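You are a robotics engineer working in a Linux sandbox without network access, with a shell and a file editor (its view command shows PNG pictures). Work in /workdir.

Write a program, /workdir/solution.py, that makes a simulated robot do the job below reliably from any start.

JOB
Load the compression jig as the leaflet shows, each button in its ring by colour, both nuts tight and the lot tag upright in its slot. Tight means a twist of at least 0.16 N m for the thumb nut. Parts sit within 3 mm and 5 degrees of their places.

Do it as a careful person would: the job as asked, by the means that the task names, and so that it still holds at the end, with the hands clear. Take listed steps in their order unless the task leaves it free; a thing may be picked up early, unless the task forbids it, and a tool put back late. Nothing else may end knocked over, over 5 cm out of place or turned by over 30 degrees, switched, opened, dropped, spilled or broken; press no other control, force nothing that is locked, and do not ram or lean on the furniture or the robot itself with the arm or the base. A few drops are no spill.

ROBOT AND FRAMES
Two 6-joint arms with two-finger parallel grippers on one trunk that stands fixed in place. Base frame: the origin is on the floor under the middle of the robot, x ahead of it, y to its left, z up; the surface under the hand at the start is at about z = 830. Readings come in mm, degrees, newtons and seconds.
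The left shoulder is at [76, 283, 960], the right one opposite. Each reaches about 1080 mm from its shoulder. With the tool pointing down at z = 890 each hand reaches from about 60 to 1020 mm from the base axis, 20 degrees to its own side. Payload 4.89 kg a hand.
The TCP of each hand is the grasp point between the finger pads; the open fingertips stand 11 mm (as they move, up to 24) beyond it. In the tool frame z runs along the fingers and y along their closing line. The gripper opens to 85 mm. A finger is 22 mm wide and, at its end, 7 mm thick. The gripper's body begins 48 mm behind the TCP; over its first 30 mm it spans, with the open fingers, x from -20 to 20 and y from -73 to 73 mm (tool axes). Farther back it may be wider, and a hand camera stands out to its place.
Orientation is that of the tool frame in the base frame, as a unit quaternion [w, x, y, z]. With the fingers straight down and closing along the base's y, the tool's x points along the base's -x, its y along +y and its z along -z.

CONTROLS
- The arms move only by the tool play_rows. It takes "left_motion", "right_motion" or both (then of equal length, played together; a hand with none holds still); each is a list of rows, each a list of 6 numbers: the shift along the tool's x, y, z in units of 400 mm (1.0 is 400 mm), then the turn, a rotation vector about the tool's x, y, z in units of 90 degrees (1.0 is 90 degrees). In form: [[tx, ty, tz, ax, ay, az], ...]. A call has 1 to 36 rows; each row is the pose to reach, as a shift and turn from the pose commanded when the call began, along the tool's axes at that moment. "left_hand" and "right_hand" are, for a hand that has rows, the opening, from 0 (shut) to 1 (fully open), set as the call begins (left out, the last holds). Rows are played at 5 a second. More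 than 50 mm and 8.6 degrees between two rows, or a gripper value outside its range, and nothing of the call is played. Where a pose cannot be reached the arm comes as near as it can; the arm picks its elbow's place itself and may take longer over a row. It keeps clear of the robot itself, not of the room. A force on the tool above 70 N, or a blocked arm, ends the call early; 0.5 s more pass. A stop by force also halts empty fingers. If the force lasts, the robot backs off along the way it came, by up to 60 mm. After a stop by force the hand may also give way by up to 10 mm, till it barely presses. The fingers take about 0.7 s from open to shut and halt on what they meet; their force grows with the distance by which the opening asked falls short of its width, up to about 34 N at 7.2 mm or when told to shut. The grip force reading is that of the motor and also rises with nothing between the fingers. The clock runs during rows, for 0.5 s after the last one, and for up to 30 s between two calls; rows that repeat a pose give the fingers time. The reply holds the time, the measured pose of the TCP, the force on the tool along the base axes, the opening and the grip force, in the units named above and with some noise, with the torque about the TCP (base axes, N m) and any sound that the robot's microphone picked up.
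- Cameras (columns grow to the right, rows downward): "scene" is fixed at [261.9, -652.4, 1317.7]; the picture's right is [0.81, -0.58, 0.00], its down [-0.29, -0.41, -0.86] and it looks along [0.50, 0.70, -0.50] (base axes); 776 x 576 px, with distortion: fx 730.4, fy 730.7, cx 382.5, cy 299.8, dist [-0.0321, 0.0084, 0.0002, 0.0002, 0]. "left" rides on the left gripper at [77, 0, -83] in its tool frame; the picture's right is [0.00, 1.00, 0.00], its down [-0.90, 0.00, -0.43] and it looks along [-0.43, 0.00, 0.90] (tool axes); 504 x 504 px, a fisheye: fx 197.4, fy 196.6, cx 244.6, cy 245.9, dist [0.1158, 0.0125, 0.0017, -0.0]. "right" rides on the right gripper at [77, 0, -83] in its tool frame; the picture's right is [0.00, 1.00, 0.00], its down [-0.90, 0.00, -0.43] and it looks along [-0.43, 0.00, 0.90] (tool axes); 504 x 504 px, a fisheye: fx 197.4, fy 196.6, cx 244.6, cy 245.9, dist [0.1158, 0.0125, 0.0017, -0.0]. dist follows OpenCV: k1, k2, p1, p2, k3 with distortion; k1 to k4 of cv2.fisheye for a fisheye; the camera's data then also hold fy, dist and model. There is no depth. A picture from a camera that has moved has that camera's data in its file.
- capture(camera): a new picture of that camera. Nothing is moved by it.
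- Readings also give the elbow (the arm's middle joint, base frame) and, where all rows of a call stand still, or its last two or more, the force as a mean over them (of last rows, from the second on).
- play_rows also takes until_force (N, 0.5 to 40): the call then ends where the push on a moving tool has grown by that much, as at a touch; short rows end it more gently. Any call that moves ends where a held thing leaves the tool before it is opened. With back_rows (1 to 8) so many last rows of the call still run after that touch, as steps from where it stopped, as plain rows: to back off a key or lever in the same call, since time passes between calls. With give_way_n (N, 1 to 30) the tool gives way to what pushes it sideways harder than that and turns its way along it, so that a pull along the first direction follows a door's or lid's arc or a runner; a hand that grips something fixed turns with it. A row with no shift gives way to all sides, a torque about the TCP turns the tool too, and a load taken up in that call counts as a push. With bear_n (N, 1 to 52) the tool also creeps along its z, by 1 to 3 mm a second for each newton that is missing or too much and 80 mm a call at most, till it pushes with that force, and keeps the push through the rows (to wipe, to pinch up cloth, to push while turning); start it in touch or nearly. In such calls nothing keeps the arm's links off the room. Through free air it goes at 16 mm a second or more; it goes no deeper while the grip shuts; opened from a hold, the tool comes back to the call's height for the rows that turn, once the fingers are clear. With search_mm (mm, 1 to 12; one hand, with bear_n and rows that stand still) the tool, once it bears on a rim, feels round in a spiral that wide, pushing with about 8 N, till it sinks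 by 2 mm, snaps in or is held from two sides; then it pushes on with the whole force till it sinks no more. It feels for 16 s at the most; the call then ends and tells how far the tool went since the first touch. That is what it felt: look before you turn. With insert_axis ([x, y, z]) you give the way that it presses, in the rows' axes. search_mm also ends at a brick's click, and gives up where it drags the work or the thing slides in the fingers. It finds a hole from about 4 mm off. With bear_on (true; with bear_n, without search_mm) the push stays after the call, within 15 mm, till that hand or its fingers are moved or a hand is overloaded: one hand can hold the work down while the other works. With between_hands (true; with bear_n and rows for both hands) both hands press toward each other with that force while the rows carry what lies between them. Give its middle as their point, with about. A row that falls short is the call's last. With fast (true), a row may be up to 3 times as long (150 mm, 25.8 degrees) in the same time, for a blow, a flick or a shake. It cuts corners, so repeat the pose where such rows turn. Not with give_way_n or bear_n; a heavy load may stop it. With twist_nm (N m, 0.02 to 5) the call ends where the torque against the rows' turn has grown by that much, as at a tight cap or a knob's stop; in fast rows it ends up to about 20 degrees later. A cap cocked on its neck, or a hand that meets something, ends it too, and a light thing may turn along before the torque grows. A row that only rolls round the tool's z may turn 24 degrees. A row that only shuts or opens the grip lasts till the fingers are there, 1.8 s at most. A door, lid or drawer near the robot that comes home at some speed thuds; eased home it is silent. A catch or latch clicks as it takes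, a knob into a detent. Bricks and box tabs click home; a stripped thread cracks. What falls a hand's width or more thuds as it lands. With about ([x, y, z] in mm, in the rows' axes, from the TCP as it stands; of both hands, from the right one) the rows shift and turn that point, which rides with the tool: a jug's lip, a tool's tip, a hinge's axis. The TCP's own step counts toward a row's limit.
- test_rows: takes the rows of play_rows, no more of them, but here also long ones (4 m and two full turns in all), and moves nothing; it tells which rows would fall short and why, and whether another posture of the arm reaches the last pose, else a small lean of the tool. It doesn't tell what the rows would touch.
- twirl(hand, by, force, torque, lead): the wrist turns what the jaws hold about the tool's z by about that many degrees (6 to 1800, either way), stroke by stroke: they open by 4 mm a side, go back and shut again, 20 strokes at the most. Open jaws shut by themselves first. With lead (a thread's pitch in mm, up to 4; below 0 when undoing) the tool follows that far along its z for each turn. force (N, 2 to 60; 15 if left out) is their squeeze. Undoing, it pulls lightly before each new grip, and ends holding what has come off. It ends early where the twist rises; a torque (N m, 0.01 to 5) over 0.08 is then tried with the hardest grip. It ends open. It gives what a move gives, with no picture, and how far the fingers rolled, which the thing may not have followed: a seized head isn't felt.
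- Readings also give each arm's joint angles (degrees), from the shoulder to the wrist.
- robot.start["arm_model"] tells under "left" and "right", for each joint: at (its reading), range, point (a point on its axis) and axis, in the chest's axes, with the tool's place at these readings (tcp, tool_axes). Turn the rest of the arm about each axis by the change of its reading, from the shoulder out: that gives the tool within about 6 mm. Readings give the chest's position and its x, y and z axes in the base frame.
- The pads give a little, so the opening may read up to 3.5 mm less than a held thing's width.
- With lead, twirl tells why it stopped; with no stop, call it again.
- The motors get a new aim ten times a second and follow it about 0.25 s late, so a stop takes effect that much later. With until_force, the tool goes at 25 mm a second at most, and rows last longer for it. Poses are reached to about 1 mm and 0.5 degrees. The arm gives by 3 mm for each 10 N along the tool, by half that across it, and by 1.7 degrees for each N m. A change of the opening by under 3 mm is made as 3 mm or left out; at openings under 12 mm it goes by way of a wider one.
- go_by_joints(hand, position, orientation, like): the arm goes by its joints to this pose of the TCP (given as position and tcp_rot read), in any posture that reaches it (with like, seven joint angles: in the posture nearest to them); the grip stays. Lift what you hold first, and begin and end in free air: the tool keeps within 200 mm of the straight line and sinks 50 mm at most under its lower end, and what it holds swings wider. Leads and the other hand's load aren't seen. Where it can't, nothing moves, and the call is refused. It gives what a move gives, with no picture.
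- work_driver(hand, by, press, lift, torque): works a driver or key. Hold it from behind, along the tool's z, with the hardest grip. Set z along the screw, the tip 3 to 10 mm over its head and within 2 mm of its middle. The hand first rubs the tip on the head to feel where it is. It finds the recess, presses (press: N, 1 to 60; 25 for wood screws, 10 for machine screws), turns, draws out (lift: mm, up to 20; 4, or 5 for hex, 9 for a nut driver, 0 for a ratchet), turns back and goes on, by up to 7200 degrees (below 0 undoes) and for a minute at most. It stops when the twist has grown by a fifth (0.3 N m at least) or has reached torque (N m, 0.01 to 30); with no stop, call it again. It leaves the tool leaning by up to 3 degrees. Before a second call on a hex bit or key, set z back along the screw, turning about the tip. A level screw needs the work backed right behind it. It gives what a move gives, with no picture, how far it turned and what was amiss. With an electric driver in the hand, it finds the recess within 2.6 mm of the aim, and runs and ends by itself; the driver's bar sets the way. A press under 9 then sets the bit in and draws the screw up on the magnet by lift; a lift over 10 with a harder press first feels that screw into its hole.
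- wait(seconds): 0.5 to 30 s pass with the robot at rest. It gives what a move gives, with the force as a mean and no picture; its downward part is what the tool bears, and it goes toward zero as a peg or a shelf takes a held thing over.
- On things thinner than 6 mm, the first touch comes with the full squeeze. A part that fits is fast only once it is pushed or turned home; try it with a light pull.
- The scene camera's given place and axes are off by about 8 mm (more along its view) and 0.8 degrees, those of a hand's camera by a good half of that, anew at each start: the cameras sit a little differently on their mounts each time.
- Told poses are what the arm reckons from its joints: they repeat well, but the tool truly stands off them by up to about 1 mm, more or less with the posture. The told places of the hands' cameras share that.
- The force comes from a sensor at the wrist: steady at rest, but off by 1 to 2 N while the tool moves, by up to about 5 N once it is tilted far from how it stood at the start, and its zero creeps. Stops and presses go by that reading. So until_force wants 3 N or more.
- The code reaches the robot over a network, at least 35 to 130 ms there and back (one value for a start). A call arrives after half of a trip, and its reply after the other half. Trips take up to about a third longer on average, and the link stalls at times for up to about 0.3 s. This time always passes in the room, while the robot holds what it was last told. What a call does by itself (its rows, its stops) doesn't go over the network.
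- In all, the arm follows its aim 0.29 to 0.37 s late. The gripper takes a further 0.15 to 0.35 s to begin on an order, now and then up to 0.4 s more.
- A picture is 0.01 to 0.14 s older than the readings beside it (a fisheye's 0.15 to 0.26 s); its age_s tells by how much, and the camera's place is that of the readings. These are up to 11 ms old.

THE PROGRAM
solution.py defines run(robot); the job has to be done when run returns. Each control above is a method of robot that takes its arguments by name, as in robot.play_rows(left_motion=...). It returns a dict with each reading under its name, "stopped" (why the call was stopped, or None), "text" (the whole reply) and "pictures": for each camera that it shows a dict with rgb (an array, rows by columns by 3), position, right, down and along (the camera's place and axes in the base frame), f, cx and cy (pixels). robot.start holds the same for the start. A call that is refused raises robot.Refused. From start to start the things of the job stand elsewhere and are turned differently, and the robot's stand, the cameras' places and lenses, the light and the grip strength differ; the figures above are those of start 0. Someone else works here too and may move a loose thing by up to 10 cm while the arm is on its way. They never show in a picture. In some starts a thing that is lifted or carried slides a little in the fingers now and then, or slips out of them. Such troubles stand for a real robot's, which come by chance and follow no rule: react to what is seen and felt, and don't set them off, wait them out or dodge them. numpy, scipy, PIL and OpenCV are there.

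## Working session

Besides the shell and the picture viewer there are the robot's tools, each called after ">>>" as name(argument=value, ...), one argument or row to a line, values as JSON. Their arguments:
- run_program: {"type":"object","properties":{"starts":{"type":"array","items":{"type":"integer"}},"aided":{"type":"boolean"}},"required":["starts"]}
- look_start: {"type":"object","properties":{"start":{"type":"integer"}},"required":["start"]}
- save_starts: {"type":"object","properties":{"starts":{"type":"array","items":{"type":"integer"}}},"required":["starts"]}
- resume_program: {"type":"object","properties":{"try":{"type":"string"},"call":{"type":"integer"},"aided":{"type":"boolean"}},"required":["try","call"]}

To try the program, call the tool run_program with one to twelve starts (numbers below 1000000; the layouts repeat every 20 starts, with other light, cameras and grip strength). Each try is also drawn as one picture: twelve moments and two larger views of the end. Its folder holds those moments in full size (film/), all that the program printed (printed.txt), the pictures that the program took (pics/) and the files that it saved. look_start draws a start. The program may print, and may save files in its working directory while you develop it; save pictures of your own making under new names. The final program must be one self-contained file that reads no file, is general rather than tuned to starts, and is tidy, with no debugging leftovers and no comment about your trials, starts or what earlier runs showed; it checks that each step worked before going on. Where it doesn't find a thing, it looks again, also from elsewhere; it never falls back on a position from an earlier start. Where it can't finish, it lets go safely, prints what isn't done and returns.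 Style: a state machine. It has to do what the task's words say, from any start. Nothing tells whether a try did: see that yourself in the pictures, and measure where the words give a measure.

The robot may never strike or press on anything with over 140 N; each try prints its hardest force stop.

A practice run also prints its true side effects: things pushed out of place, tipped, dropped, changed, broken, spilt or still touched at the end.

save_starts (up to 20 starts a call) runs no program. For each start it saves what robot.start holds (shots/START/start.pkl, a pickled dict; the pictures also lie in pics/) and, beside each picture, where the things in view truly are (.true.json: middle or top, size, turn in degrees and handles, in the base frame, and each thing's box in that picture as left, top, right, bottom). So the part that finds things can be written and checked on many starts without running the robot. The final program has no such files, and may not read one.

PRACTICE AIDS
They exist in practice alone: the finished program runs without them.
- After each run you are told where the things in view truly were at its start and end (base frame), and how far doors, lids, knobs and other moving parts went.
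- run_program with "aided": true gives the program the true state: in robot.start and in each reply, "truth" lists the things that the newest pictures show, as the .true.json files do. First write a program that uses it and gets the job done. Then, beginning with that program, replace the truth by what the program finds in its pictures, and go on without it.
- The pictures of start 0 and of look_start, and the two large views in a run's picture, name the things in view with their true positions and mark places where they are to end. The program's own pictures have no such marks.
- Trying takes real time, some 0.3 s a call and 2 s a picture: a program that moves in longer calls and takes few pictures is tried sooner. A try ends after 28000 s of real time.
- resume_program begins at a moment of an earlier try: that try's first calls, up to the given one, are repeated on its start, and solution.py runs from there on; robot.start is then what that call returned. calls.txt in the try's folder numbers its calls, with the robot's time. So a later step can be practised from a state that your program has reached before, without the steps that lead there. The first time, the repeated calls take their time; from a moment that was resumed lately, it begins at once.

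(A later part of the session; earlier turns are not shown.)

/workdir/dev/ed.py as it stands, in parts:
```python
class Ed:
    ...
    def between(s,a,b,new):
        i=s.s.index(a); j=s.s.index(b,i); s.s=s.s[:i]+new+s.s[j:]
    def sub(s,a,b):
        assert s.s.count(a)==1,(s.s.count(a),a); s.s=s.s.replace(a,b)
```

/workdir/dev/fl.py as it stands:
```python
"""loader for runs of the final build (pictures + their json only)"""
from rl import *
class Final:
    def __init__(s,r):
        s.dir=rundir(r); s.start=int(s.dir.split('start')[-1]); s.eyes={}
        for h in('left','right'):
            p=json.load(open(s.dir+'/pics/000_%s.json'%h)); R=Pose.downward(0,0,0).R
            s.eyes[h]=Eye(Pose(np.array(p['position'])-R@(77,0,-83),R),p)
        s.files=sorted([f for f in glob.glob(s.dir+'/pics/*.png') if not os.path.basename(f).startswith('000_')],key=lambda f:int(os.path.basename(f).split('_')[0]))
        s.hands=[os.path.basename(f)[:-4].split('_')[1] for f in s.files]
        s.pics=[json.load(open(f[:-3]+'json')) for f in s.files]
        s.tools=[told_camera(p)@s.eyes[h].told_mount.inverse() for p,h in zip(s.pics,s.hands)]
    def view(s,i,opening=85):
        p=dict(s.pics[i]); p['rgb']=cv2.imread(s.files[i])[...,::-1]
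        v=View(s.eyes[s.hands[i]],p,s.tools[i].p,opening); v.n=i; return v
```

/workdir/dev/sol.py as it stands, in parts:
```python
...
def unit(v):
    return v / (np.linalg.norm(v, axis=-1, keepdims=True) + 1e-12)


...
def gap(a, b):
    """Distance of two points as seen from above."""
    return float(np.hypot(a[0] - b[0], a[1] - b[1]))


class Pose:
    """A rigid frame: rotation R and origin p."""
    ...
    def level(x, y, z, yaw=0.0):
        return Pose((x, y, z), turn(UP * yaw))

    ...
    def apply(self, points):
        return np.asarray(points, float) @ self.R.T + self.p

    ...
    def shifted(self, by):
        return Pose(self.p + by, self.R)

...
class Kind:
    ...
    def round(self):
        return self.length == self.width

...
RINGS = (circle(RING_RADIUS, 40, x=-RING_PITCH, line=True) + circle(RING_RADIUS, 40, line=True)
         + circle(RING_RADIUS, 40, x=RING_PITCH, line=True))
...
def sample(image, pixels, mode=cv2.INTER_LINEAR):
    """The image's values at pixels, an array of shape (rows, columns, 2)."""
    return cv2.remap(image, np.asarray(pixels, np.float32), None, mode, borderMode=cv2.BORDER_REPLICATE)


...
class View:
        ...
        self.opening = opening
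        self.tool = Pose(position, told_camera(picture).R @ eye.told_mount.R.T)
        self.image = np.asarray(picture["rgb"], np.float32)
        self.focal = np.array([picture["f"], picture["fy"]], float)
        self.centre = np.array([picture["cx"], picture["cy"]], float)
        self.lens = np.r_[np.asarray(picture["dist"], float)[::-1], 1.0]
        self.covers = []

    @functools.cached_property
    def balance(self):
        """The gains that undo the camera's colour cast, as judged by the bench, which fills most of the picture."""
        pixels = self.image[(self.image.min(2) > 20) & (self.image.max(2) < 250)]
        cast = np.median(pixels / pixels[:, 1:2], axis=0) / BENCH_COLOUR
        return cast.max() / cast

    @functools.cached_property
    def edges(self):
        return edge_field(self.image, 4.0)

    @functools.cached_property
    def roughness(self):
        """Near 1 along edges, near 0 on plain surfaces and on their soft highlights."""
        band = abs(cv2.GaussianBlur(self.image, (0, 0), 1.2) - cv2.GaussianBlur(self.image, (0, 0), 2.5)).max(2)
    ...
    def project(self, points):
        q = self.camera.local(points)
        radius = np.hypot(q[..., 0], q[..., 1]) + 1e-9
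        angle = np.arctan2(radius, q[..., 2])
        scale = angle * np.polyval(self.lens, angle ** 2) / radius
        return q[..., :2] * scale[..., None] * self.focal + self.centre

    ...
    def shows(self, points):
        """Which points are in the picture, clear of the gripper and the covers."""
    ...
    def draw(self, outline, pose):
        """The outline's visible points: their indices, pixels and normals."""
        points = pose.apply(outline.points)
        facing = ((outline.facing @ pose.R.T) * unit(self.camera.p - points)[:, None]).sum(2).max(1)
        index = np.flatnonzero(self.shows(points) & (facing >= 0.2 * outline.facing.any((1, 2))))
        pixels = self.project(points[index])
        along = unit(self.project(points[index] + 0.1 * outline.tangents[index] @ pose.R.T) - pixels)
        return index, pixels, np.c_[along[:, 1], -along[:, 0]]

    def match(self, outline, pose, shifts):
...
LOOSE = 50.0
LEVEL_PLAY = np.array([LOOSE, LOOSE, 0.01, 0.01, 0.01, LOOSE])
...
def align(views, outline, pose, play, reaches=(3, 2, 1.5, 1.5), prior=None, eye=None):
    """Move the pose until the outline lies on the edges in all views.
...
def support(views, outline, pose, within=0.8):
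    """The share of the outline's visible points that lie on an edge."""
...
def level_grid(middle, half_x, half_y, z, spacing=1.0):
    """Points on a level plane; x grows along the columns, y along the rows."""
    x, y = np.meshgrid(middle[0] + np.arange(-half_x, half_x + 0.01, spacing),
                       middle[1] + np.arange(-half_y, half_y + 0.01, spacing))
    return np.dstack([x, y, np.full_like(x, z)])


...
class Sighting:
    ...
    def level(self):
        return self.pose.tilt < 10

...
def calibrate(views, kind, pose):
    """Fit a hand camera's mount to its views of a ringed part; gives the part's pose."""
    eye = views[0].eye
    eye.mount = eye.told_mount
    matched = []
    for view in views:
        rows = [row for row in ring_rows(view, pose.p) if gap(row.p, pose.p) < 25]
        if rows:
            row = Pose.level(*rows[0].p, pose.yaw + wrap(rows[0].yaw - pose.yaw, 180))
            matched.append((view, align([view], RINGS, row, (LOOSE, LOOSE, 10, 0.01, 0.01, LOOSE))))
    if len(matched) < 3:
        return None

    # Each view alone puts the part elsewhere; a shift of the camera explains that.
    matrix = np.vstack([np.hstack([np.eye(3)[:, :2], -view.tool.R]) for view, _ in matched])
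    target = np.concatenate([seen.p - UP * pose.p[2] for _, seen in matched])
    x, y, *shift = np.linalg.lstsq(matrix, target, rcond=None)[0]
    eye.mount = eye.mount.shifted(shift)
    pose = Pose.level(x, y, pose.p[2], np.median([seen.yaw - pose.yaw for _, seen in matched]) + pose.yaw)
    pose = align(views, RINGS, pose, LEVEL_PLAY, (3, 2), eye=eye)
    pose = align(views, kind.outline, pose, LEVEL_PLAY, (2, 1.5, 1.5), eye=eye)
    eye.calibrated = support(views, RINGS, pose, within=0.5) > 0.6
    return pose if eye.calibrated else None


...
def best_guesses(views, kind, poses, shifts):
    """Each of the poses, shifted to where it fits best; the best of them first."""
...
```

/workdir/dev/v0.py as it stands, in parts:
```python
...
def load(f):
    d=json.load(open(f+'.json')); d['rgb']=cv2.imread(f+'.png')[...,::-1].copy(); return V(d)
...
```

View /workdir/dev/a.png

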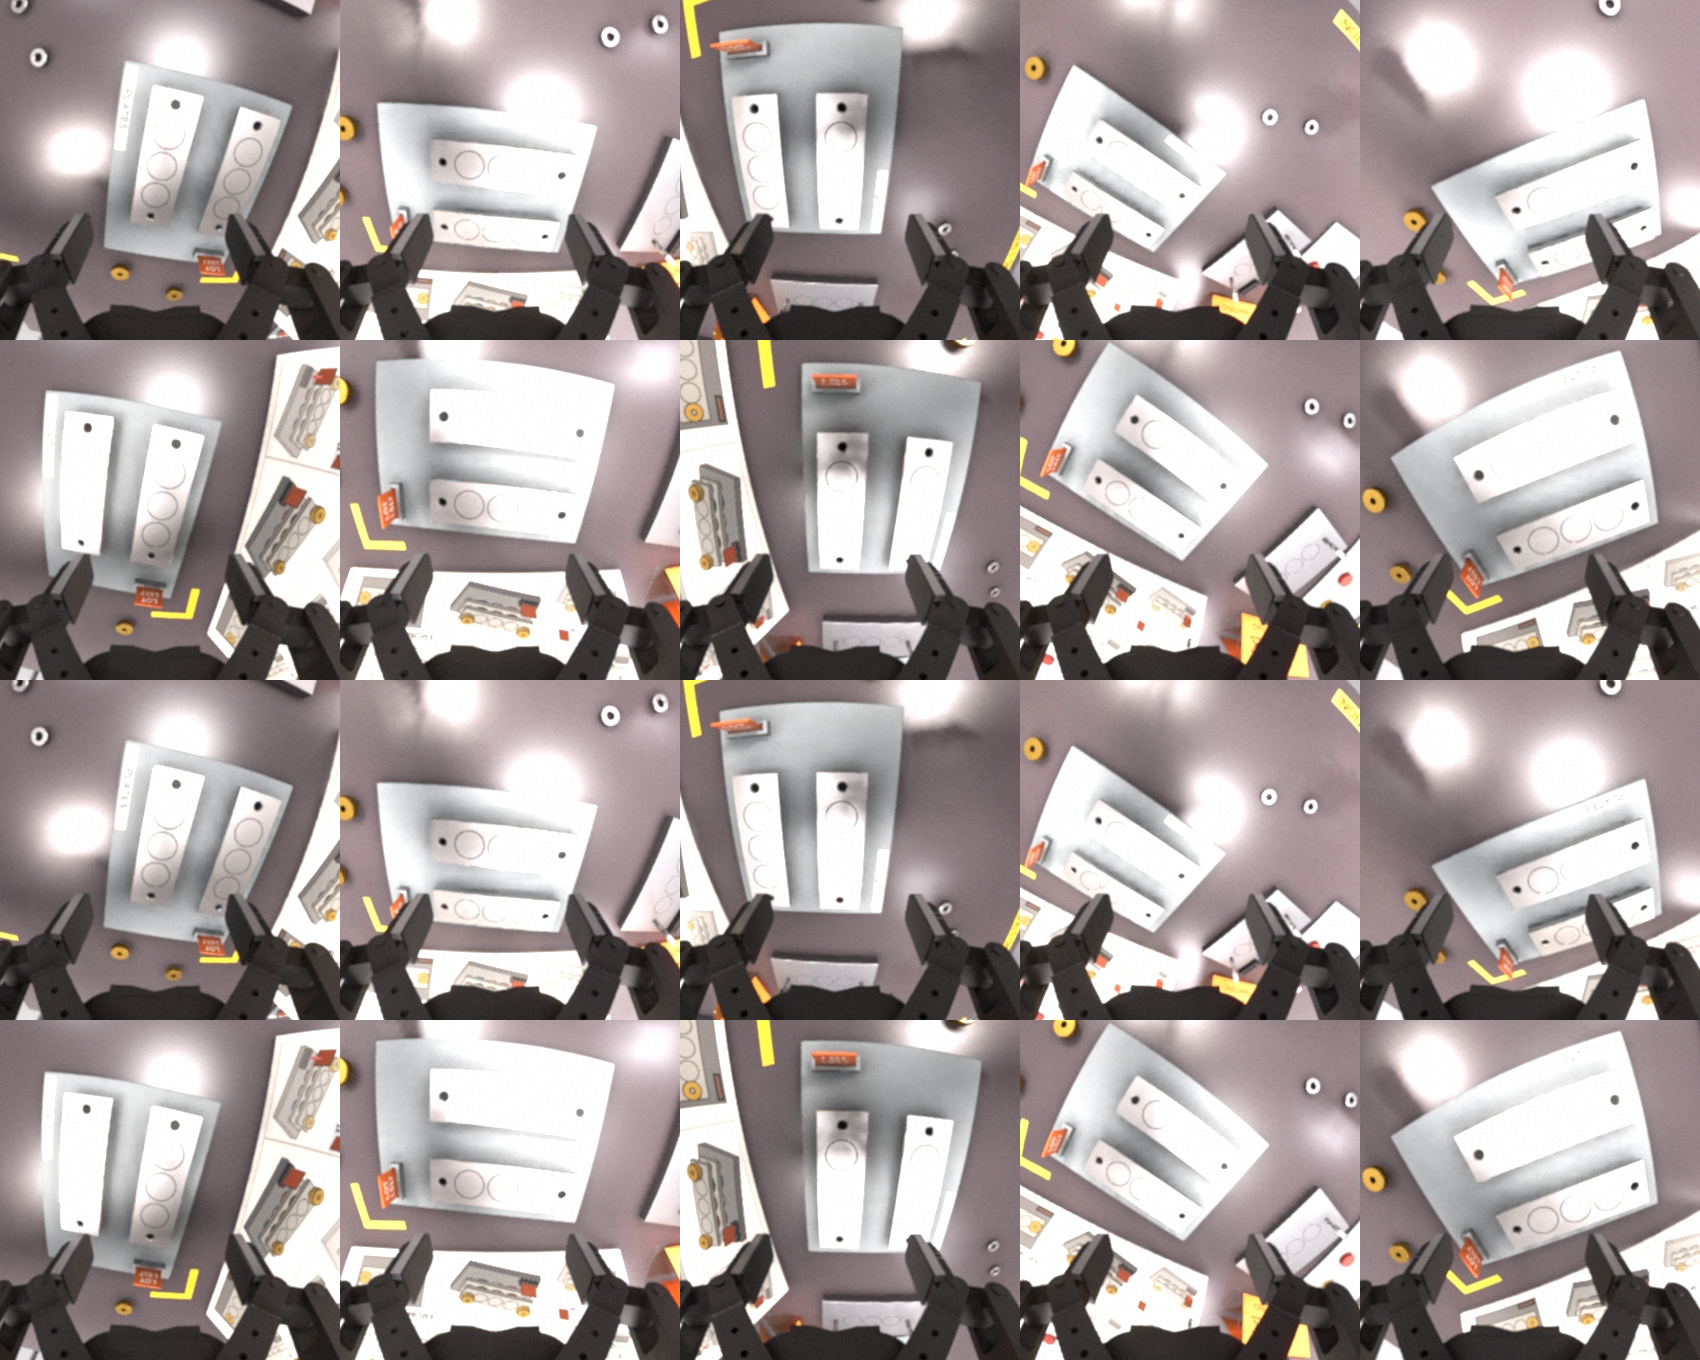

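```bash
cd /workdir; cat dev/src/e_round.py; cat dev/build.sh
```

```text
def resting_height(kind, lean):
    """How high a leaning round part's middle lies over what its low edge rests on."""
    return kind.width / 2 * np.sin(np.radians(lean)) + kind.rim / 2 * np.cos(np.radians(lean))


def resting_poses(kind, near, floors, tumbled=False):
    """Ways for a part to rest over a point: flat on a floor or leaning from the lowest.

    A round one that has tumbled may also stand on its edge, and a nut may lie upside down.
    """
    def about(z, R):
        return Pose(np.array([*near[:2], z]) + R[:, 2] * kind.rim / 2, R)

    if not kind.round:
        floors = [max(min(floors), TRAY)] if kind is TAG else floors
        return [Pose.level(*near[:2], floor + kind.height, yaw) for floor in floors for yaw in range(-90, 90, 6)]
    poses = [Pose.level(*near[:2], floor + kind.height) for floor in floors]
    poses += [about(min(floors) + resting_height(kind, lean), turn(heading(direction) * lean))
              for lean in (20, 32, 44) for direction in range(0, 360, 30)]
    if kind is NUT:
        poses += [about(floor + kind.rim / 2, turn((0, 180, 0))) for floor in floors]
    elif tumbled:
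        poses += [about(floor + kind.width / 2, turn(UP * yaw) @ turn((0, 90, 0)))
                  for floor in floors for yaw in range(0, 180, 15)]
    return poses


def fit_score(view, kind, pose):
    """How well the part's outline fits, from about 0 to 1."""
    outline = kind.outline_in(pose)
    directions = view.match(outline, pose, np.zeros((1, 3)))[0]
    return float(directions * (0.5 + 0.5 * support([view], outline, pose, within=0.5)))


def refine(views, kind, guess):
    """A guessed pose fitted to the views, keeping its way of resting.

    A leaning spacer is judged by the two best views of its face, which is a mirror when seen aslant.
    """
    def face_on(view):
        return unit(view.camera.p - guess.p) @ guess.R[:, 2]

    leaning = 1 < guess.tilt < STEEP
    if leaning and kind is SPACER:
        views = sorted(views, key=face_on)[-2:]
    swing = 8 if leaning or kind is FALLEN_TAG else 0.01
    play = (LOOSE, LOOSE, 0.2 + swing / 8, swing, swing, 0.01 if leaning else 10)
    pose = align(views, kind.outline_in(guess), guess, play, (2, 1.5, 1.5))
    scores = [fit_score(view, kind, pose) for view in views]
    score = (np.mean(scores) + min(scores)) / 2
    if leaning:
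        score *= min(1, max(map(face_on, views)) / 0.6) ** 2 * (13 < pose.tilt < 60)
    return Sighting(kind, pose, score)


def best_guesses(views, kind, poses, shifts):
    """Each of the poses, shifted to where it fits best; the best of them first."""
    guesses = []
    for pose in poses:
        scores = sum(view.match(kind.outline_in(pose), pose, shifts) for view in views)
        guesses.append((scores.max(), pose.shifted(shifts[scores.argmax()])))
    return [guess for _, guess in sorted(guesses, key=lambda guess: -guess[0])]


def locate(views, kind, poses, within):
    """The part in the pose that fits best, from among these poses shifted a little."""
    guesses = best_guesses(views, kind, poses, level_grid((0, 0), within, within, 0).reshape(-1, 3))
    fits = [refine(views, kind, guess) for low, high in ((0, 1), (1, STEEP), (STEEP, 91))
            for guess in [guess for guess in guesses if low <= guess.tilt < high][:3]]
    return max(fits, key=lambda fit: fit.score + 0.02 * (fit.pose.tilt < 1) + 0.07 * fit.on_edge)


def locate_seated(views, kind, seat):
    """A part in or near its seat; a nut may stand high, a platen may lean and the tag may be cocked."""
    shifts = level_grid((0, 0), 8, 8, 0).reshape(-1, 3)
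    shifts = np.vstack([shifts + z * UP for z in ((0, 3, 6, 9) if kind is NUT else (0,))])
    poses = [seat @ cocked(angle) for angle in range(-30, 31, 5)] if kind is TAG else [seat]
    guess = best_guesses(views, kind, poses, shifts)[0]
    swing = 0.01 if kind.round else 3
    play = (2, 2, 0.3 if kind in (SPACER, BUTTON) else 2, swing, swing, swing)
    pose = align(views, kind.outline, guess, play, (2, 1.5, 1.5))
    if kind is TAG:  # its edges show only the turn in its own plane well
        along, _, up = pose.R[:, 2] @ seat.R
        pose = Pose(pose.p, seat.R @ turn((0, np.degrees(np.arctan2(along, up)), 0)))
    return Sighting(kind, pose, np.mean([fit_score(view, kind, pose) for view in views]))


def tag_yaws(jig):
    """The tool's yaws for two views along the slot and one across it."""
    return wrap(jig.yaw, 180) - 25, wrap(jig.yaw, 180) + 25, wrap(jig.yaw + 90, 180)


def sits_right(part, seat):
    """Whether a part is down in its seat; the slot sets the tag's place along it, but lets it lean."""
    along, across, high = seat.local(part.pose.p)
    return np.hypot(0 if part.kind is TAG else along, across) < 2.2 and high < 3.5 and part.pose.tilt < 4


def hue_and_saturation(colours):
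    hsv = cv2.cvtColor(np.array(colours, np.float32, ndmin=3), cv2.COLOR_RGB2HSV)
    return hsv[..., 0].squeeze(), hsv[..., 1].squeeze()


def face_colours(views, part):
    """The colour of a round part's top face in each view."""
    points = part.pose.apply(circle((part.kind.width + part.kind.bore) / 4, 24).points)
    return [np.median(view.colours(points), axis=0) for view in views]


def most_saturated(colours):
    return max(colours, key=lambda colour: hue_and_saturation(colour)[1])


def button_colour(views, button):
    """The name of the colour that is nearest to a button's; glare pales its top, but not its side."""
    colours = [min(face_colours(views, button), key=np.max)]
    side = circle(BUTTON.width / 2, 72, z=-BUTTON.height / 2, side=True)
    points, outward = button.pose.apply(side.points), side.facing[:, 0] @ button.pose.R.T
    lit = np.vstack([view.colours(points)[(outward * unit(view.camera.p - points)).sum(1) > 0.2]
                     for view in views])
    if len(lit):
        colours.append(np.median(lit, axis=0))
    colour = most_saturated(colours) + 1
    return min(BUTTON_COLOURS, key=lambda name: np.linalg.norm(np.log(colour / colour[1] / BUTTON_COLOURS[name])))


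def hollow(views, part):
    """Whether a view shows a dark hole well inside the part's top face."""
    inside = part.pose.apply(level_grid((0, 0), 9, 9, 0).reshape(-1, 3))
    inside = inside[np.linalg.norm(inside - part.pose.p, axis=1) < part.kind.width / 2 - 6]
    face = part.pose.apply(circle(part.kind.width / 2 - 2.5, 24).points)
    return min(view.colours(inside).sum(1).min() / np.median(view.colours(face).sum(1))
               for view in views) < 0.55


def identify_round(views, near, rests, kinds=(SPACER, BUTTON), within=9):
    """The round part near a point, if there is one; a button with a hole is a nut.

    rests gives the poses in which a kind of part may rest over a point. Of a part on its edge
    only the size shows, and that it stands clear of other things.
    """
    found = max((locate(views, kind, rests(kind, near), within) for kind in kinds),
                key=lambda sighting: sighting.score)
    if found.on_edge:
        around = clutter(views, found.middle + circle(found.kind.width / 2 + 9, 36).points[None])
        return found if found.score > 0.2 and around.mean() < 0.33 else None
    if found.kind is BUTTON and hollow(views, found):
        found = locate(views, NUT, rests(NUT, near), within)
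    if found.kind is BUTTON:
        found.colour = button_colour(views, found)
        return found if found.score > 0.35 else None
    hue, saturation = hue_and_saturation(most_saturated(face_colours(views, found)))
    metal = saturation > 0.3 and 25 < hue < 70 if found.kind is NUT else saturation < 0.3
    least = 0.3 if found.kind is NUT or found.level else 0.19
    return found if metal and found.score > least and hollow(views, found) else None


def tag_coloured(colours, hue_limit=26):
    hue, saturation = hue_and_saturation(colours)
    return (hue > 9) & (hue < hue_limit) & (saturation > 0.38)


def tag_share(views, pose, points, hue_limit=26):
    """How much of the tag's colour shows at these points of its frame."""
    return float(np.mean([tag_coloured(view.colours(pose.apply(points)), hue_limit) for view in views]))


def identify_tag(views, near, rests, kind):
    """The tag near a point, standing or fallen: its outline fits, and its colour ends there."""
    tag = locate(views, kind, rests(kind, near), 15)
    plain = [(x, 0, z) for x in range(-15, 16, 3) for z in (-1, -3, -6)]
    if kind is FALLEN_TAG:
        tag.pose = max(tag.pose, tag.pose @ HALF_TURN, key=lambda pose: lettering(views, pose))
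        plain = level_grid((-12, 0), 6, 15, 0, 3).reshape(-1, 3)
    around = tag_share(views, tag.pose, circle(45, 36).points, hue_limit=50)
    return tag if tag.score > 0.3 and tag_share(views, tag.pose, plain) > 0.5 and around < 0.33 else None


def lettering(views, pose):
    """How much the white lettering pales the top half of a fallen tag in this pose."""
    points = pose.apply(level_grid((10, 0), 7, 14, 0).reshape(-1, 3))
    return np.mean([1 - hue_and_saturation(view.colours(points))[1] for view in views])


def likely_places(view):
    """Where a view suggests a part, as (strength, kind, point)."""
    grid = level_grid(view.camera.p, 270, 270, TRAY + 5)
    edges = edge_field(view.plan(grid), 3.0) * view.shows(grid)[..., None].astype(np.float32)
    places = []
    for kind in (SPACER, BUTTON):
        ring, angle = annulus(kind.width / 2, 1.2)
        response = (cv2.filter2D(edges[..., 0], -1, ring * np.cos(2 * angle))
                    + cv2.filter2D(edges[..., 1], -1, ring * np.sin(2 * angle)))
        places += [(response[r, c], kind, grid[r, c]) for r, c in peaks(response, 0.32, 10)]

    for kind, rise, size, least in ((TAG, 25, 3.5, 0.08), (FALLEN_TAG, -8, 6, 0.3)):
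        coarse = grid[::2, ::2] + rise * UP
        tinted = (tag_coloured(view.colours(coarse)) & view.shows(coarse)).astype(np.float32)
        response = cv2.GaussianBlur(tinted, (0, 0), size) - cv2.GaussianBlur(tinted, (0, 0), 3 * size)
        places += [(response[r, c], kind, coarse[r, c]) for r, c in peaks(response, least, 10)]
    return places


def loose_parts(views, bench):
    """The round parts and the tag that two or more of these views agree on."""
    places = [(strength, kind, point, view) for view in views
              for strength, kind, point in likely_places(view) if bench.spans(point)]
    found, tried = [], []
    for _, kind, point, view in sorted(places, key=lambda place: -place[0]):
        if any(k is kind and gap(point, p) < 9 for k, p in tried):
            continue
        if not any(k is kind and v is not view and gap(point, p) < 14 for _, k, p, v in places):
            continue
        tried.append((kind, point))
        showing = [v for v in views if v.shows(level_grid(point, 14, 14, point[2], 14)).all()]
        showing.sort(key=lambda v: gap(v.camera.p, point))
        showing = showing[:2] + [v for v in showing[2:3] if gap(v.camera.p, point) < 220]
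        if len(showing) >= 2:
            found.append(identify_round(showing, point, bench.rests, (kind,)) if kind.round
                         else identify_tag(showing, point, bench.rests, kind))
    return distinct(filter(None, found), 14)


def clutter(views, points):
    """How rough the bench looks at the points; 1 where no view shows it."""
    total = count = 0
    for view in views:
        seen = view.shows(points) & (np.linalg.norm((points - view.camera.p)[..., :2], axis=-1) < 280)
        total = total + seen * sample(view.roughness, view.project(points))
        count = count + seen
    return np.where(count > 0, total / np.maximum(count, 1), 1.0)


#!/bin/bash
# build.sh -> solution.py with dev hooks; build.sh final -> without
cd /workdir/dev; cat src/*.py > sol.py
if [ "$1" = final ]; then cp sol.py ../solution.py; else cat sol.py hook.py > ../solution.py; fi
python -m pyflakes sol.py 2>/dev/null || python -c "import sol"
```

```bash
cd /workdir; cat dev/src/f_bench.py dev/src/g_hand.py; ls runs | tail -70 | tr '\n' ' '
```

```text
# --------------------------------------------------------------- the bench

class Bench:
    """What is known of the bench: the jig, the loose parts, and where there is room."""

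    def __init__(self):
        self.views = []
        self.jig = None
        self.deck = BASE_TOP
        self.stock = []
        self.done = []
        self.tumbled = False
        self.front, self.back = 0.0, np.inf

    def complete(self, step):
        self.done.append(step)
        self.tumbled = False

    def forget(self, part):
        """Strike out what was seen in this part's place; a small part may lie on a platen."""
        self.stock = [other for other in self.stock
                      if gap(other.middle, part.middle) > 12 or (other.kind is PLATEN) != (part.kind is PLATEN)]

    def note(self, parts):
        """Take parts into the stock, unless they are seated or far away."""
        seats = [(self.jig @ step.seat).p for step in self.done]
        for part in parts:
            self.forget(part)
            seated = any(np.linalg.norm(part.pose.p - seat) < 6 for seat in seats)
            if not seated and self.spans(part.middle):
                self.stock.append(part)

    def measure(self):
        """Take the depth of the work area from the parts that were clearly seen."""
        clear = [part for part in self.stock if part.score > 0.5 and part.level]
        places = [part.middle[0] for part in clear] + [self.jig.p[0]]
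        self.front, self.back = min(places), max(places)
        self.stock, stock = [], self.stock
        self.note(stock)

    def spans(self, point):
        """Whether a point is in or near the work area."""
        return self.front - 250 < point[0] < self.back + 120

    def floors_at(self, point):
        """The heights of what a part at this point may be lying on."""
        tops = [(Sighting(PLATEN, self.jig, 1), {self.deck, self.deck + BUTTON.height}),
                (Sighting(JIG, self.jig, 1), {BASE_TOP})]
        tops += [(part, {part.pose.p[2]}) for part in self.stock if part.kind is PLATEN]
        floors = set()
        for top, heights in tops:
            if top.overlaps(point):
                floors |= heights
            if top.overlaps(point, -6):
                return sorted(floors)
        return sorted(floors | {BENCH, TRAY})

    def rests(self, kind, point):
        """The poses in which a part may rest over a point; a bare platen has nothing to lean on."""
        poses = resting_poses(kind, point, self.floors_at(point), self.tumbled)
        bare = any(part.kind is PLATEN and part.overlaps(point, -6) for part in self.stock)
        return [pose for pose in poses if not (bare and 1 < pose.tilt < STEEP)]

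    def on_jig(self, point, margin=0.0):
        return Sighting(JIG, self.jig, 1).overlaps(point, margin)

    def astray(self, part):
        """Whether a part is in the way on the jig, or may roll off."""
        return part.on_edge or part.score > 0.3 and self.on_jig(part.middle)

    def buttons(self, floor):
        """The steps of the buttons that have been set on this floor."""
        return [step for step in self.done if step.kind is BUTTON and abs(step.floor - floor) < 1]

    def tall_things(self):
        """Points that the upper parts of the fingers have to stay away from."""
        posts = list(self.jig.apply([(-POST_X, 0, 0), (POST_X, 0, 0)]))
        return posts + [part.middle for part in self.stock if part.kind is TAG]

    def clear_spots(self, kind, near):
        """Level poses on the bare bench with room for a part and the fingers, the nearest first."""
        spacing = 3
        grid = level_grid(((self.front + self.back) / 2, 0), (self.back - self.front) / 2 + 200, 620,
                          BENCH, spacing)
        taken = cv2.blur(clutter(self.views, grid), (3, 3)) > 0.25
        for thing in self.stock + [Sighting(JIG, self.jig, 1)]:
            x, y, _ = np.moveaxis(abs(thing.pose.local(grid)), 2, 0)
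            margin = 40 if thing.kind is JIG else 8
            taken |= (x < thing.kind.length / 2 + margin) & (y < thing.kind.width / 2 + margin)
        room = np.ones(((kind.length + 50) // spacing, (kind.width + 50) // spacing), np.uint8)
        free = cv2.dilate(taken.astype(np.uint8), room) == 0
        free &= (grid[..., 0] > self.jig.p[0] - 260) & (grid[..., 0] < self.back - 60) & (abs(grid[..., 1]) < 520)
        spots = sorted(grid[::3, ::3][free[::3, ::3]], key=lambda spot: gap(spot, near))
        return [Pose.level(*spot[:2], BENCH + kind.height, 90) for spot in spots]


# ------------------------------------------------------------------ grasps

LEANS = {TAG: (0, -12, 12, -24, 24, -34, 34, -42, 42), PLATEN: (0, -8, 8, -15, 15, -22, 22)}
FACE_TO_FACE = 80  # the tilt of both tools as they pass an upturned nut; level wrists would lock


def grasp_pose(part, yaw, aside=0.0, lean=0.0):
    """The tool's pose that has the fingers at their depth on either side of a part."""
    kind = part.kind
    on_bench = (part.level or part.on_edge) and part.middle[2] - resting_height(kind, part.pose.tilt) < BENCH + 7
    lowest = (BENCH if on_bench or kind is FALLEN_TAG else TRAY) + 1.0
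    lowest += FINGER_WIDTH / 2 * np.sin(np.radians(abs(lean)))
    tips = max(part.middle[2] + kind.rim / 2 - kind.depth, lowest)
    tool = Pose.downward(*(part.middle + aside * heading(yaw))[:2], tips, yaw)
    return tool @ Pose(R=turn((0, lean, 0))) @ Pose((0, 0, -finger_reach(kind.width)))


def plain_hold(kind):
    """The pose in the tool's frame of an upright part that is taken from straight above."""
    return Pose.downward(0, 0, finger_reach(kind.width) - kind.depth)


def grasp_opening(kind):
    return kind.width + 14


def both_ways(yaw):
    """The yaws along this line that the wrist can take with the camera not at the back."""
    yaw = wrap(yaw, 180)
    return [way for way in (yaw, yaw - np.copysign(180, yaw)) if abs(way) < YAW_LIMIT]


def grasp_cost(part, grasp, views, tall_things):
    """How much seems to be in the way of the fingers."""
    inner, outer = part.kind.width / 2 + 5, grasp_opening(part.kind) / 2 + 11
    pad = level_grid((0, (inner + outer) / 2), FINGER_WIDTH / 2 + 1, (outer - inner) / 2, 0, 2)
    under_tool = Pose.level(*grasp.p[:2], part.middle[2] - 2, grasp.yaw)
    cost = np.mean(clutter(views, under_tool.apply(np.vstack([pad, -pad]))) ** 2)
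    for x, y, _ in under_tool.local(tall_things):
        cost += abs(x) < 22 and 8 < abs(y) < 75
    return cost + 0.01 * abs(grasp.yaw) / 90 + 0.004 * gap(grasp.p, part.middle)


def grasps(part, views, tall_things):
    """The ways to take a part, the best first."""
    if part.kind is FALLEN_TAG:
        return [grasp_pose(part, yaw, aside) for aside in (0, 7, -7, 14, -14) for yaw in both_ways(part.pose.yaw)]
    if not part.kind.round:
        return [grasp_pose(part, yaw, lean=lean) for lean in LEANS[part.kind] for yaw in both_ways(part.pose.yaw)]
    if not part.level:
        x, y, _ = part.pose.R[:, 2]
        across = np.degrees(np.arctan2(y, x))
        return [grasp_pose(part, yaw, aside) for swing, aside in ((0, 0), (15, 0), (-15, 0), (0, 4), (0, -4))
                for yaw in both_ways(across + swing)]
    asides = (0,) if part.kind is NUT else (0, -3, 3)
    lean = 2 * (90 - FACE_TO_FACE) * part.upturned
    options = [grasp_pose(part, yaw, aside, lean) for yaw in range(-90, 91, 10) for aside in asides]
    return sorted(options, key=lambda grasp: grasp_cost(part, grasp, views, tall_things))


def in_tool(tool, part, level=False):
    """A part's pose in the tool's frame; a round part takes the tool's yaw."""
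    R = part.pose.R
    if part.kind.round:
        axis = UP if level else R[:, 2]
        along = unit(np.cross(tool.R[:, 1], axis))
        R = np.c_[along, np.cross(axis, along), axis]
    return tool.inverse() @ Pose(part.pose.p, R)


def locate_held(view, kind, expected):
    """A held part that may have slid down or turned between the pads; expected is in the tool's frame.

    A button's turn is left out: its plain outline doesn't tell it, and it drops flat anyway.
    """
    tool = view.tool
    pivot = Pose((0, 0, finger_reach(kind.width) - kind.depth / 2))
    slides = np.arange(-2, kind.depth, 0.5)
    guesses = []
    for angle in (0,) if kind is BUTTON else range(-40, 41, 8) if kind.round else range(-12, 13, 3):
        pose = tool @ pivot @ Pose(R=turn((0, angle, 0))) @ pivot.inverse() @ expected
        scores = view.match(kind.outline, pose, -np.outer(slides, UP)) - 0.01 * abs(slides) - 0.005 * abs(angle)
        guesses.append((scores.max(), pose.shifted(-slides[scores.argmax()] * UP)))
    guess = max(guesses, key=lambda option: option[0])[1]
    swing = 0.01 if kind is BUTTON else 2
    play = (0.2, 0.2, 0.5, swing, swing, 0.01) if kind.round else (LOOSE, LOOSE, 2, swing, swing, swing)
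    pose = align([view], kind.outline, guess, play, (2, 1.5, 1.5))
    return Sighting(kind, pose, fit_score(view, kind, pose))


# ------------------------------------------------------------------- hands

class Setback(Exception):
    """A step has not gone as planned."""


OVERHEAD = BENCH + 136
LOOKOUT = BENCH + 210
ROW_LIMIT = 36
TOUCH = 4.0

# The arm: both long links stretched, the wrist's sideways offset, its link, and the tool.
ARM_SPAN, WRIST_ASIDE, WRIST_LINK, TOOL_LENGTH = 817.0, 127.0, 100.0, 242.0


class Hand:
    """One arm with its gripper and its camera."""

    def __init__(self, robot, name):
        self.robot = robot
        self.name = name
        self.side = 1 if name == "left" else -1
        self.reading = robot.start
        self.shoulder = np.add(robot.start["chest position"], robot.start["arm_model"][name]["point"][0])
        self.eye = Eye(self.pose, robot.start["pictures"][name])

    def read(self, name):
        return self.reading[f"{self.name}_{name}"]

    @property
    def pose(self):
        w, x, y, z = self.read("tcp_rot")
        return Pose(self.read("position"), Rotation.from_quat([x, y, z, w]).as_matrix())

    @property
    def opening(self):
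        return float(self.read("grip_width"))

    def grips(self, kind):
        """Whether such a part may be between the fingers, if perhaps askew."""
        return self.opening > max(1, kind.width - 8)

    def holds(self, kind):
        """Whether the fingers stand as far apart as such a part is wide."""
        return self.grips(kind) and -3.5 < self.opening - kind.width < 2.5

    def spare_reach(self, pose):
        """By how much the arm could stretch farther than this pose needs."""
        wrist = pose.apply((0, 0, -TOOL_LENGTH)) - self.shoulder
        outward = unit(wrist * (1, 1, 0))
        link = unit(np.array([-pose.R[2, 2], pose.R[:, 2] @ outward]))
        ahead = np.sqrt(max(gap(wrist, (0, 0)) ** 2 - WRIST_ASIDE ** 2, 0))
        return ARM_SPAN - np.linalg.norm((ahead, wrist[2]) - WRIST_LINK * link)

    def reaches(self, pose):
        return self.spare_reach(pose) > 6

    def nearest(self, pose):
        """The pose, leaning outward and then drawn back as far as it is out of reach."""
        outward = unit((pose.p - self.shoulder) * (1, 1, 0))
        while not self.reaches(pose):
            lean = np.cross(outward, UP) * (pose.tilt < 40)
            pose = pose.nudged(np.r_[-outward, lean])
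        return pose

    def play(self, poses, opening=None, **options):
        """Run through the poses; gives whether a touch that was asked for ended that."""
        steps = [self.pose.inverse() @ pose for pose in poses]
        options[f"{self.name}_motion"] = [
            [*(step.p / 400), *(Rotation.from_matrix(step.R).as_rotvec(degrees=True) / 90)] for step in steps]
        if opening is not None:
            options[f"{self.name}_hand"] = float(np.clip(opening / 85, 0, 1))
        self.reading = self.robot.play_rows(**options)
        stopped = self.reading["stopped"]
        if stopped and "as was asked" not in stopped and "search_mm" not in options:
            raise Setback(stopped)
        return bool(stopped)

    def move(self, goal, opening=None, settle=1, **options):
        """Go straight to the goal, easing in and out."""
        start = self.pose
        twist = start.twist_to(goal)
        count = int(1.5 * max(np.linalg.norm(twist[:3]) / 45, np.linalg.norm(twist[3:]) / 8.2)) + 1
        if count + settle > ROW_LIMIT:
            return (self.move(start.nudged(twist / 2), opening, 0, **options)
                    or self.move(goal, None, settle, **options))
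        shares = np.arange(1, count + 1) / count
        poses = [start.nudged(twist * s * s * (3 - 2 * s)) for s in shares]
        return self.play(poses + [goal] * settle, opening, **options)

    def feel(self, goal, settle=1):
        """Go slowly to the goal; gives whether a touch came first."""
        return self.move(goal, settle=settle, until_force=TOUCH)

    def rise(self, z):
        if self.pose.p[2] < z - 2:
            self.move(self.nearest(self.pose.at_height(z)), settle=0)

    def travel(self, goal, opening=None, settle=3):
        """Rise to the goal's height or the clear one, and go across to the goal."""
        self.rise(min(goal.p[2], OVERHEAD))
        if abs(goal.yaw - self.pose.yaw) > 150:
            self.move(Pose.downward(*(self.pose.p + goal.p) / 2, (self.pose.yaw + goal.yaw) / 2), settle=0)
        self.move(self.nearest(goal), opening, settle)

    def park(self):
        home = Pose.downward(430, 400 * self.side, LOOKOUT + 40)
        if gap(self.pose.p, home.p) > 10:
            self.travel(home, settle=0)

    def grip(self, opening):
        self.play([self.pose] * 3, opening)

    def press(self, force, **options):
        """Push straight down until nothing gives, then take the push off."""
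        rows = 2 if "search_mm" in options else 30
        self.play([self.pose] * rows, bear_n=force, insert_axis=list(-UP @ self.pose.R), **options)
        if "search_mm" not in options:
            self.move(self.pose.shifted(0.25 * force * UP))

    def pinch(self):
        """Shut the fingers with their tips on the surface."""
        self.play([self.pose] * 8, bear_n=3)
        self.play([self.pose] * 6, 0, bear_n=3)

    def catch_thread(self):
        """Press the held nut onto its post and turn it; gives whether it then resists a pull."""
        self.play([self.pose] * 8, bear_n=5, give_way_n=2)
        self.play([self.pose @ Pose.level(0, 0, 0, angle) for angle in (15, 30, 45, 60)], bear_n=5)
        resting = self.pose
        self.move(resting.shifted(6 * UP), settle=2, until_force=8)
        caught = self.pose.p[2] < resting.p[2] + 2
        if caught:
            self.play([self.pose] * 8, bear_n=5, give_way_n=2)
        return caught

    def twirl(self, by):
        """Turn the nut between the fingers, on or off; gives whether it has come tight, or off."""
        self.reading = self.robot.twirl(hand=self.name, by=by, force=20, torque=NUT_TORQUE * (1 + (by < 0)),
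                                        lead=float(np.copysign(THREAD_PITCH, by)))
        return ("torque asked for" if by > 0 else "come off") in (self.reading["stopped"] or "")

    def look(self):
        picture = self.robot.capture(camera=self.name)["pictures"][self.name]
        return View(self.eye, picture, self.pose.p, self.opening)

    def look_from(self, point, z, yaw, opening=85):
        self.travel(Pose.downward(point[0], point[1], z, yaw), opening)
        return self.look()

    def look_around(self, point, yaws):
        """Close views of a point from several sides, the nearest side first."""
        ordered = sorted(yaws, reverse=self.pose.yaw > np.mean(yaws))
        return [self.look_from(point, OVERHEAD, yaw) for yaw in ordered]


@dataclass
class Plan:
    """A hand, its grasp for a part, and whether that grasp leads on to the seat."""
    hand: Hand
    grasp: Pose
    direct: bool


035_start43 036_start42 037_start43 038_start43 039_start49 039_start50 039_start51 039_start54 039_start56 039_start57 040_start49 041_start49 042_start45 042_start56 042_start58 042_start59 042_start60 042_start73 043_start45 044_start45 045_start61 045_start62 045_start67 045_start70 045_start80 045_start86 046_start63 046_start64 046_start65 046_start68 046_start69 046_start80 047_start63 048_start64 049_start64 050_start64 051_start68 052_start68 053_start68 054_start68 055_start63 055_start64 055_start68 055_start82 055_start87 055_start90 056_start91 056_start92 056_start93 056_start94 056_start95 056_start96 056_start97 056_start98 057_start100 057_start101 057_start102 057_start103 057_start104 057_start105 057_start106 057_start107 057_start108 057_start109 058_start120 058_start121 058_start122 058_start123 058_start126 058_start127 
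```

```bash
cd /workdir/dev; cat > w8.py <<'EOF'
from w6 import *
r=Final('/workdir/runs/058_start122')
T=json.load(open('/workdir/shots/2/pics/000_scene.true.json'))['things']
T=[t for t in T if t['name']=='platen']; print([(t['centre'],t['yaw']) for t in T])
for i in (24,29):
    for k in range(i,i+5):
        v=r.view(k); t=min(T,key=lambda t:gap(t['centre'],r.tools[i+1].p))
        g=Pose.level(*t['centre'][:2],854,t['yaw'])
        pts=g.apply(level_grid((0,0),45,10,0,5).reshape(-1,3))
        c=sample(v.image,v.project(pts)[None])[0]
        print(k,np.percentile(c,[10,50,90],axis=0).round().tolist())
EOF
python3 w8.py
```

```text
[([773.0, -62.0, 850.0], -97.0), ([861.0, -72.0, 850.0], -97.0)]
24 [[164.0, 156.0, 153.0], [223.0, 213.0, 211.0], [255.0, 255.0, 254.0]]
25 [[231.0, 220.0, 219.0], [254.0, 254.0, 254.0], [255.0, 255.0, 255.0]]
26 [[247.0, 242.0, 240.0], [255.0, 255.0, 254.0], [255.0, 255.0, 255.0]]
27 [[253.0, 253.0, 253.0], [255.0, 255.0, 255.0], [255.0, 255.0, 255.0]]
28 [[253.0, 253.0, 253.0], [255.0, 255.0, 255.0], [255.0, 255.0, 255.0]]
29 [[159.0, 150.0, 148.0], [224.0, 215.0, 211.0], [255.0, 255.0, 255.0]]
30 [[204.0, 195.0, 190.0], [254.0, 253.0, 253.0], [255.0, 255.0, 255.0]]
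31 [[251.0, 249.0, 248.0], [254.0, 254.0, 254.0], [255.0, 255.0, 255.0]]
32 [[251.0, 245.0, 242.0], [255.0, 254.0, 254.0], [255.0, 255.0, 255.0]]
33 [[223.0, 213.0, 210.0], [253.0, 247.0, 244.0], [255.0, 255.0, 255.0]]
```

```bash
cd /workdir/dev; cp sol.py sol_058.py; cat > /tmp/e1.py <<'EOF'
import sys; sys.path.insert(0,'/workdir/dev')
from ed import Ed
with Ed('c_vision.py') as e:
    e.sub('''    @property
    def camera(self):''','''    @functools.cached_property
    def darkest(self):
        """The darkest level within a few pixels; near 255 where a glare has burnt the picture out."""
        return cv2.erode(self.image.mean(2), np.ones((5, 5), np.uint8))

    @property
    def camera(self):''')
    e.sub('''        """The outline's visible points: their indices, pixels and normals."""
        points = pose.apply(outline.points)
        facing = ((outline.facing @ pose.R.T) * unit(self.camera.p - points)[:, None]).sum(2).max(1)
        index = np.flatnonzero(self.shows(points) & (facing >= 0.2 * outline.facing.any((1, 2))))
        pixels = self.project(points[index])
        along = unit(self.project(points[index] + 0.1 * outline.tangents[index] @ pose.R.T) - pixels)
        return index, pixels, np.c_[along[:, 1], -along[:, 0]]
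''','''        """The outline's visible points: their indices, pixels and normals. A glare hides thin lines."""
        points = pose.apply(outline.points)
        pixels = self.project(points)
        facing = ((outline.facing @ pose.R.T) * unit(self.camera.p - points)[:, None]).sum(2).max(1)
        burnt = outline.line & (sample(self.darkest, pixels[None])[0] > 245)
        index = np.flatnonzero(self.shows(points) & (facing >= 0.2 * outline.facing.any((1, 2))) & ~burnt)
        along = unit(self.project(points[index] + 0.1 * outline.tangents[index] @ pose.R.T) - pixels[index])
        return index, pixels[index], np.c_[along[:, 1], -along[:, 0]]
''')
with Ed('d_find.py') as e:
    e.between('''    matched = []
    for view in views:
        rows = [row''','''    if len(matched) < 3:''','''    poses = [pose.shifted(place) for z in range(-12, 13, 6) for place in level_grid((0, 0), 16, 16, z, 16).reshape(-1, 3)]
    shifts = level_grid((0, 0), 8, 8, 0).reshape(-1, 3)
    matched = []
    for view in views:
        guess = best_guesses([view], kind, poses, shifts)[0]
        seen = align([view], kind.outline, guess, (LOOSE, LOOSE, 10, 0.01, 0.01, LOOSE), (5, 3, 2, 1.5))
        if support([view], kind.outline, seen) > 0.5:
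            matched.append((view, seen))
''')
    e.sub('''    pose = align(views, RINGS, pose, LEVEL_PLAY, (3, 2), eye=eye)
    pose = align(views, kind.outline, pose, LEVEL_PLAY, (2, 1.5, 1.5), eye=eye)
    eye.calibrated = support(views, RINGS, pose, within=0.5) > 0.6
''','''    pose = align(views, kind.outline, pose, LEVEL_PLAY, (3, 2, 2, 1.5, 1.5), eye=eye)
    eye.calibrated = support(views, kind.outline, pose, within=0.5) > 0.6
''')
EOF
cat ed.py; python3 /tmp/e1.py; cat src/*.py > sol.py; sed -n '/^def calibrate/,/^def resting_height/p' sol.py
```

```text
class Ed:
    def __init__(s,p): s.p='/workdir/dev/src/'+p; s.s=open(s.p).read()
    def __enter__(s): return s
    def __exit__(s,t,*a):
        if t is None: open(s.p,'w').write(s.s)
    def between(s,a,b,new):
        i=s.s.index(a); j=s.s.index(b,i); s.s=s.s[:i]+new+s.s[j:]
    def sub(s,a,b):
        assert s.s.count(a)==1,(s.s.count(a),a); s.s=s.s.replace(a,b)
def calibrate(views, kind, pose):
    """Fit a hand camera's mount to its views of a ringed part; gives the part's pose."""
    eye = views[0].eye
    eye.mount = eye.told_mount
    poses = [pose.shifted(place) for z in range(-12, 13, 6) for place in level_grid((0, 0), 16, 16, z, 16).reshape(-1, 3)]
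    shifts = level_grid((0, 0), 8, 8, 0).reshape(-1, 3)
    matched = []
    for view in views:
        guess = best_guesses([view], kind, poses, shifts)[0]
        seen = align([view], kind.outline, guess, (LOOSE, LOOSE, 10, 0.01, 0.01, LOOSE), (5, 3, 2, 1.5))
        if support([view], kind.outline, seen) > 0.5:
            matched.append((view, seen))
    if len(matched) < 3:
        return None

    # Each view alone puts the part elsewhere; a shift of the camera explains that.
    matrix = np.vstack([np.hstack([np.eye(3)[:, :2], -view.tool.R]) for view, _ in matched])
    target = np.concatenate([seen.p - UP * pose.p[2] for _, seen in matched])
    x, y, *shift = np.linalg.lstsq(matrix, target, rcond=None)[0]
    eye.mount = eye.mount.shifted(shift)
    pose = Pose.level(x, y, pose.p[2], np.median([seen.yaw - pose.yaw for _, seen in matched]) + pose.yaw)
    pose = align(views, kind.outline, pose, LEVEL_PLAY, (3, 2, 2, 1.5, 1.5), eye=eye)
    eye.calibrated = support(views, kind.outline, pose, within=0.5) > 0.6
    return pose if eye.calibrated else None


def resting_height(kind, lean):
```

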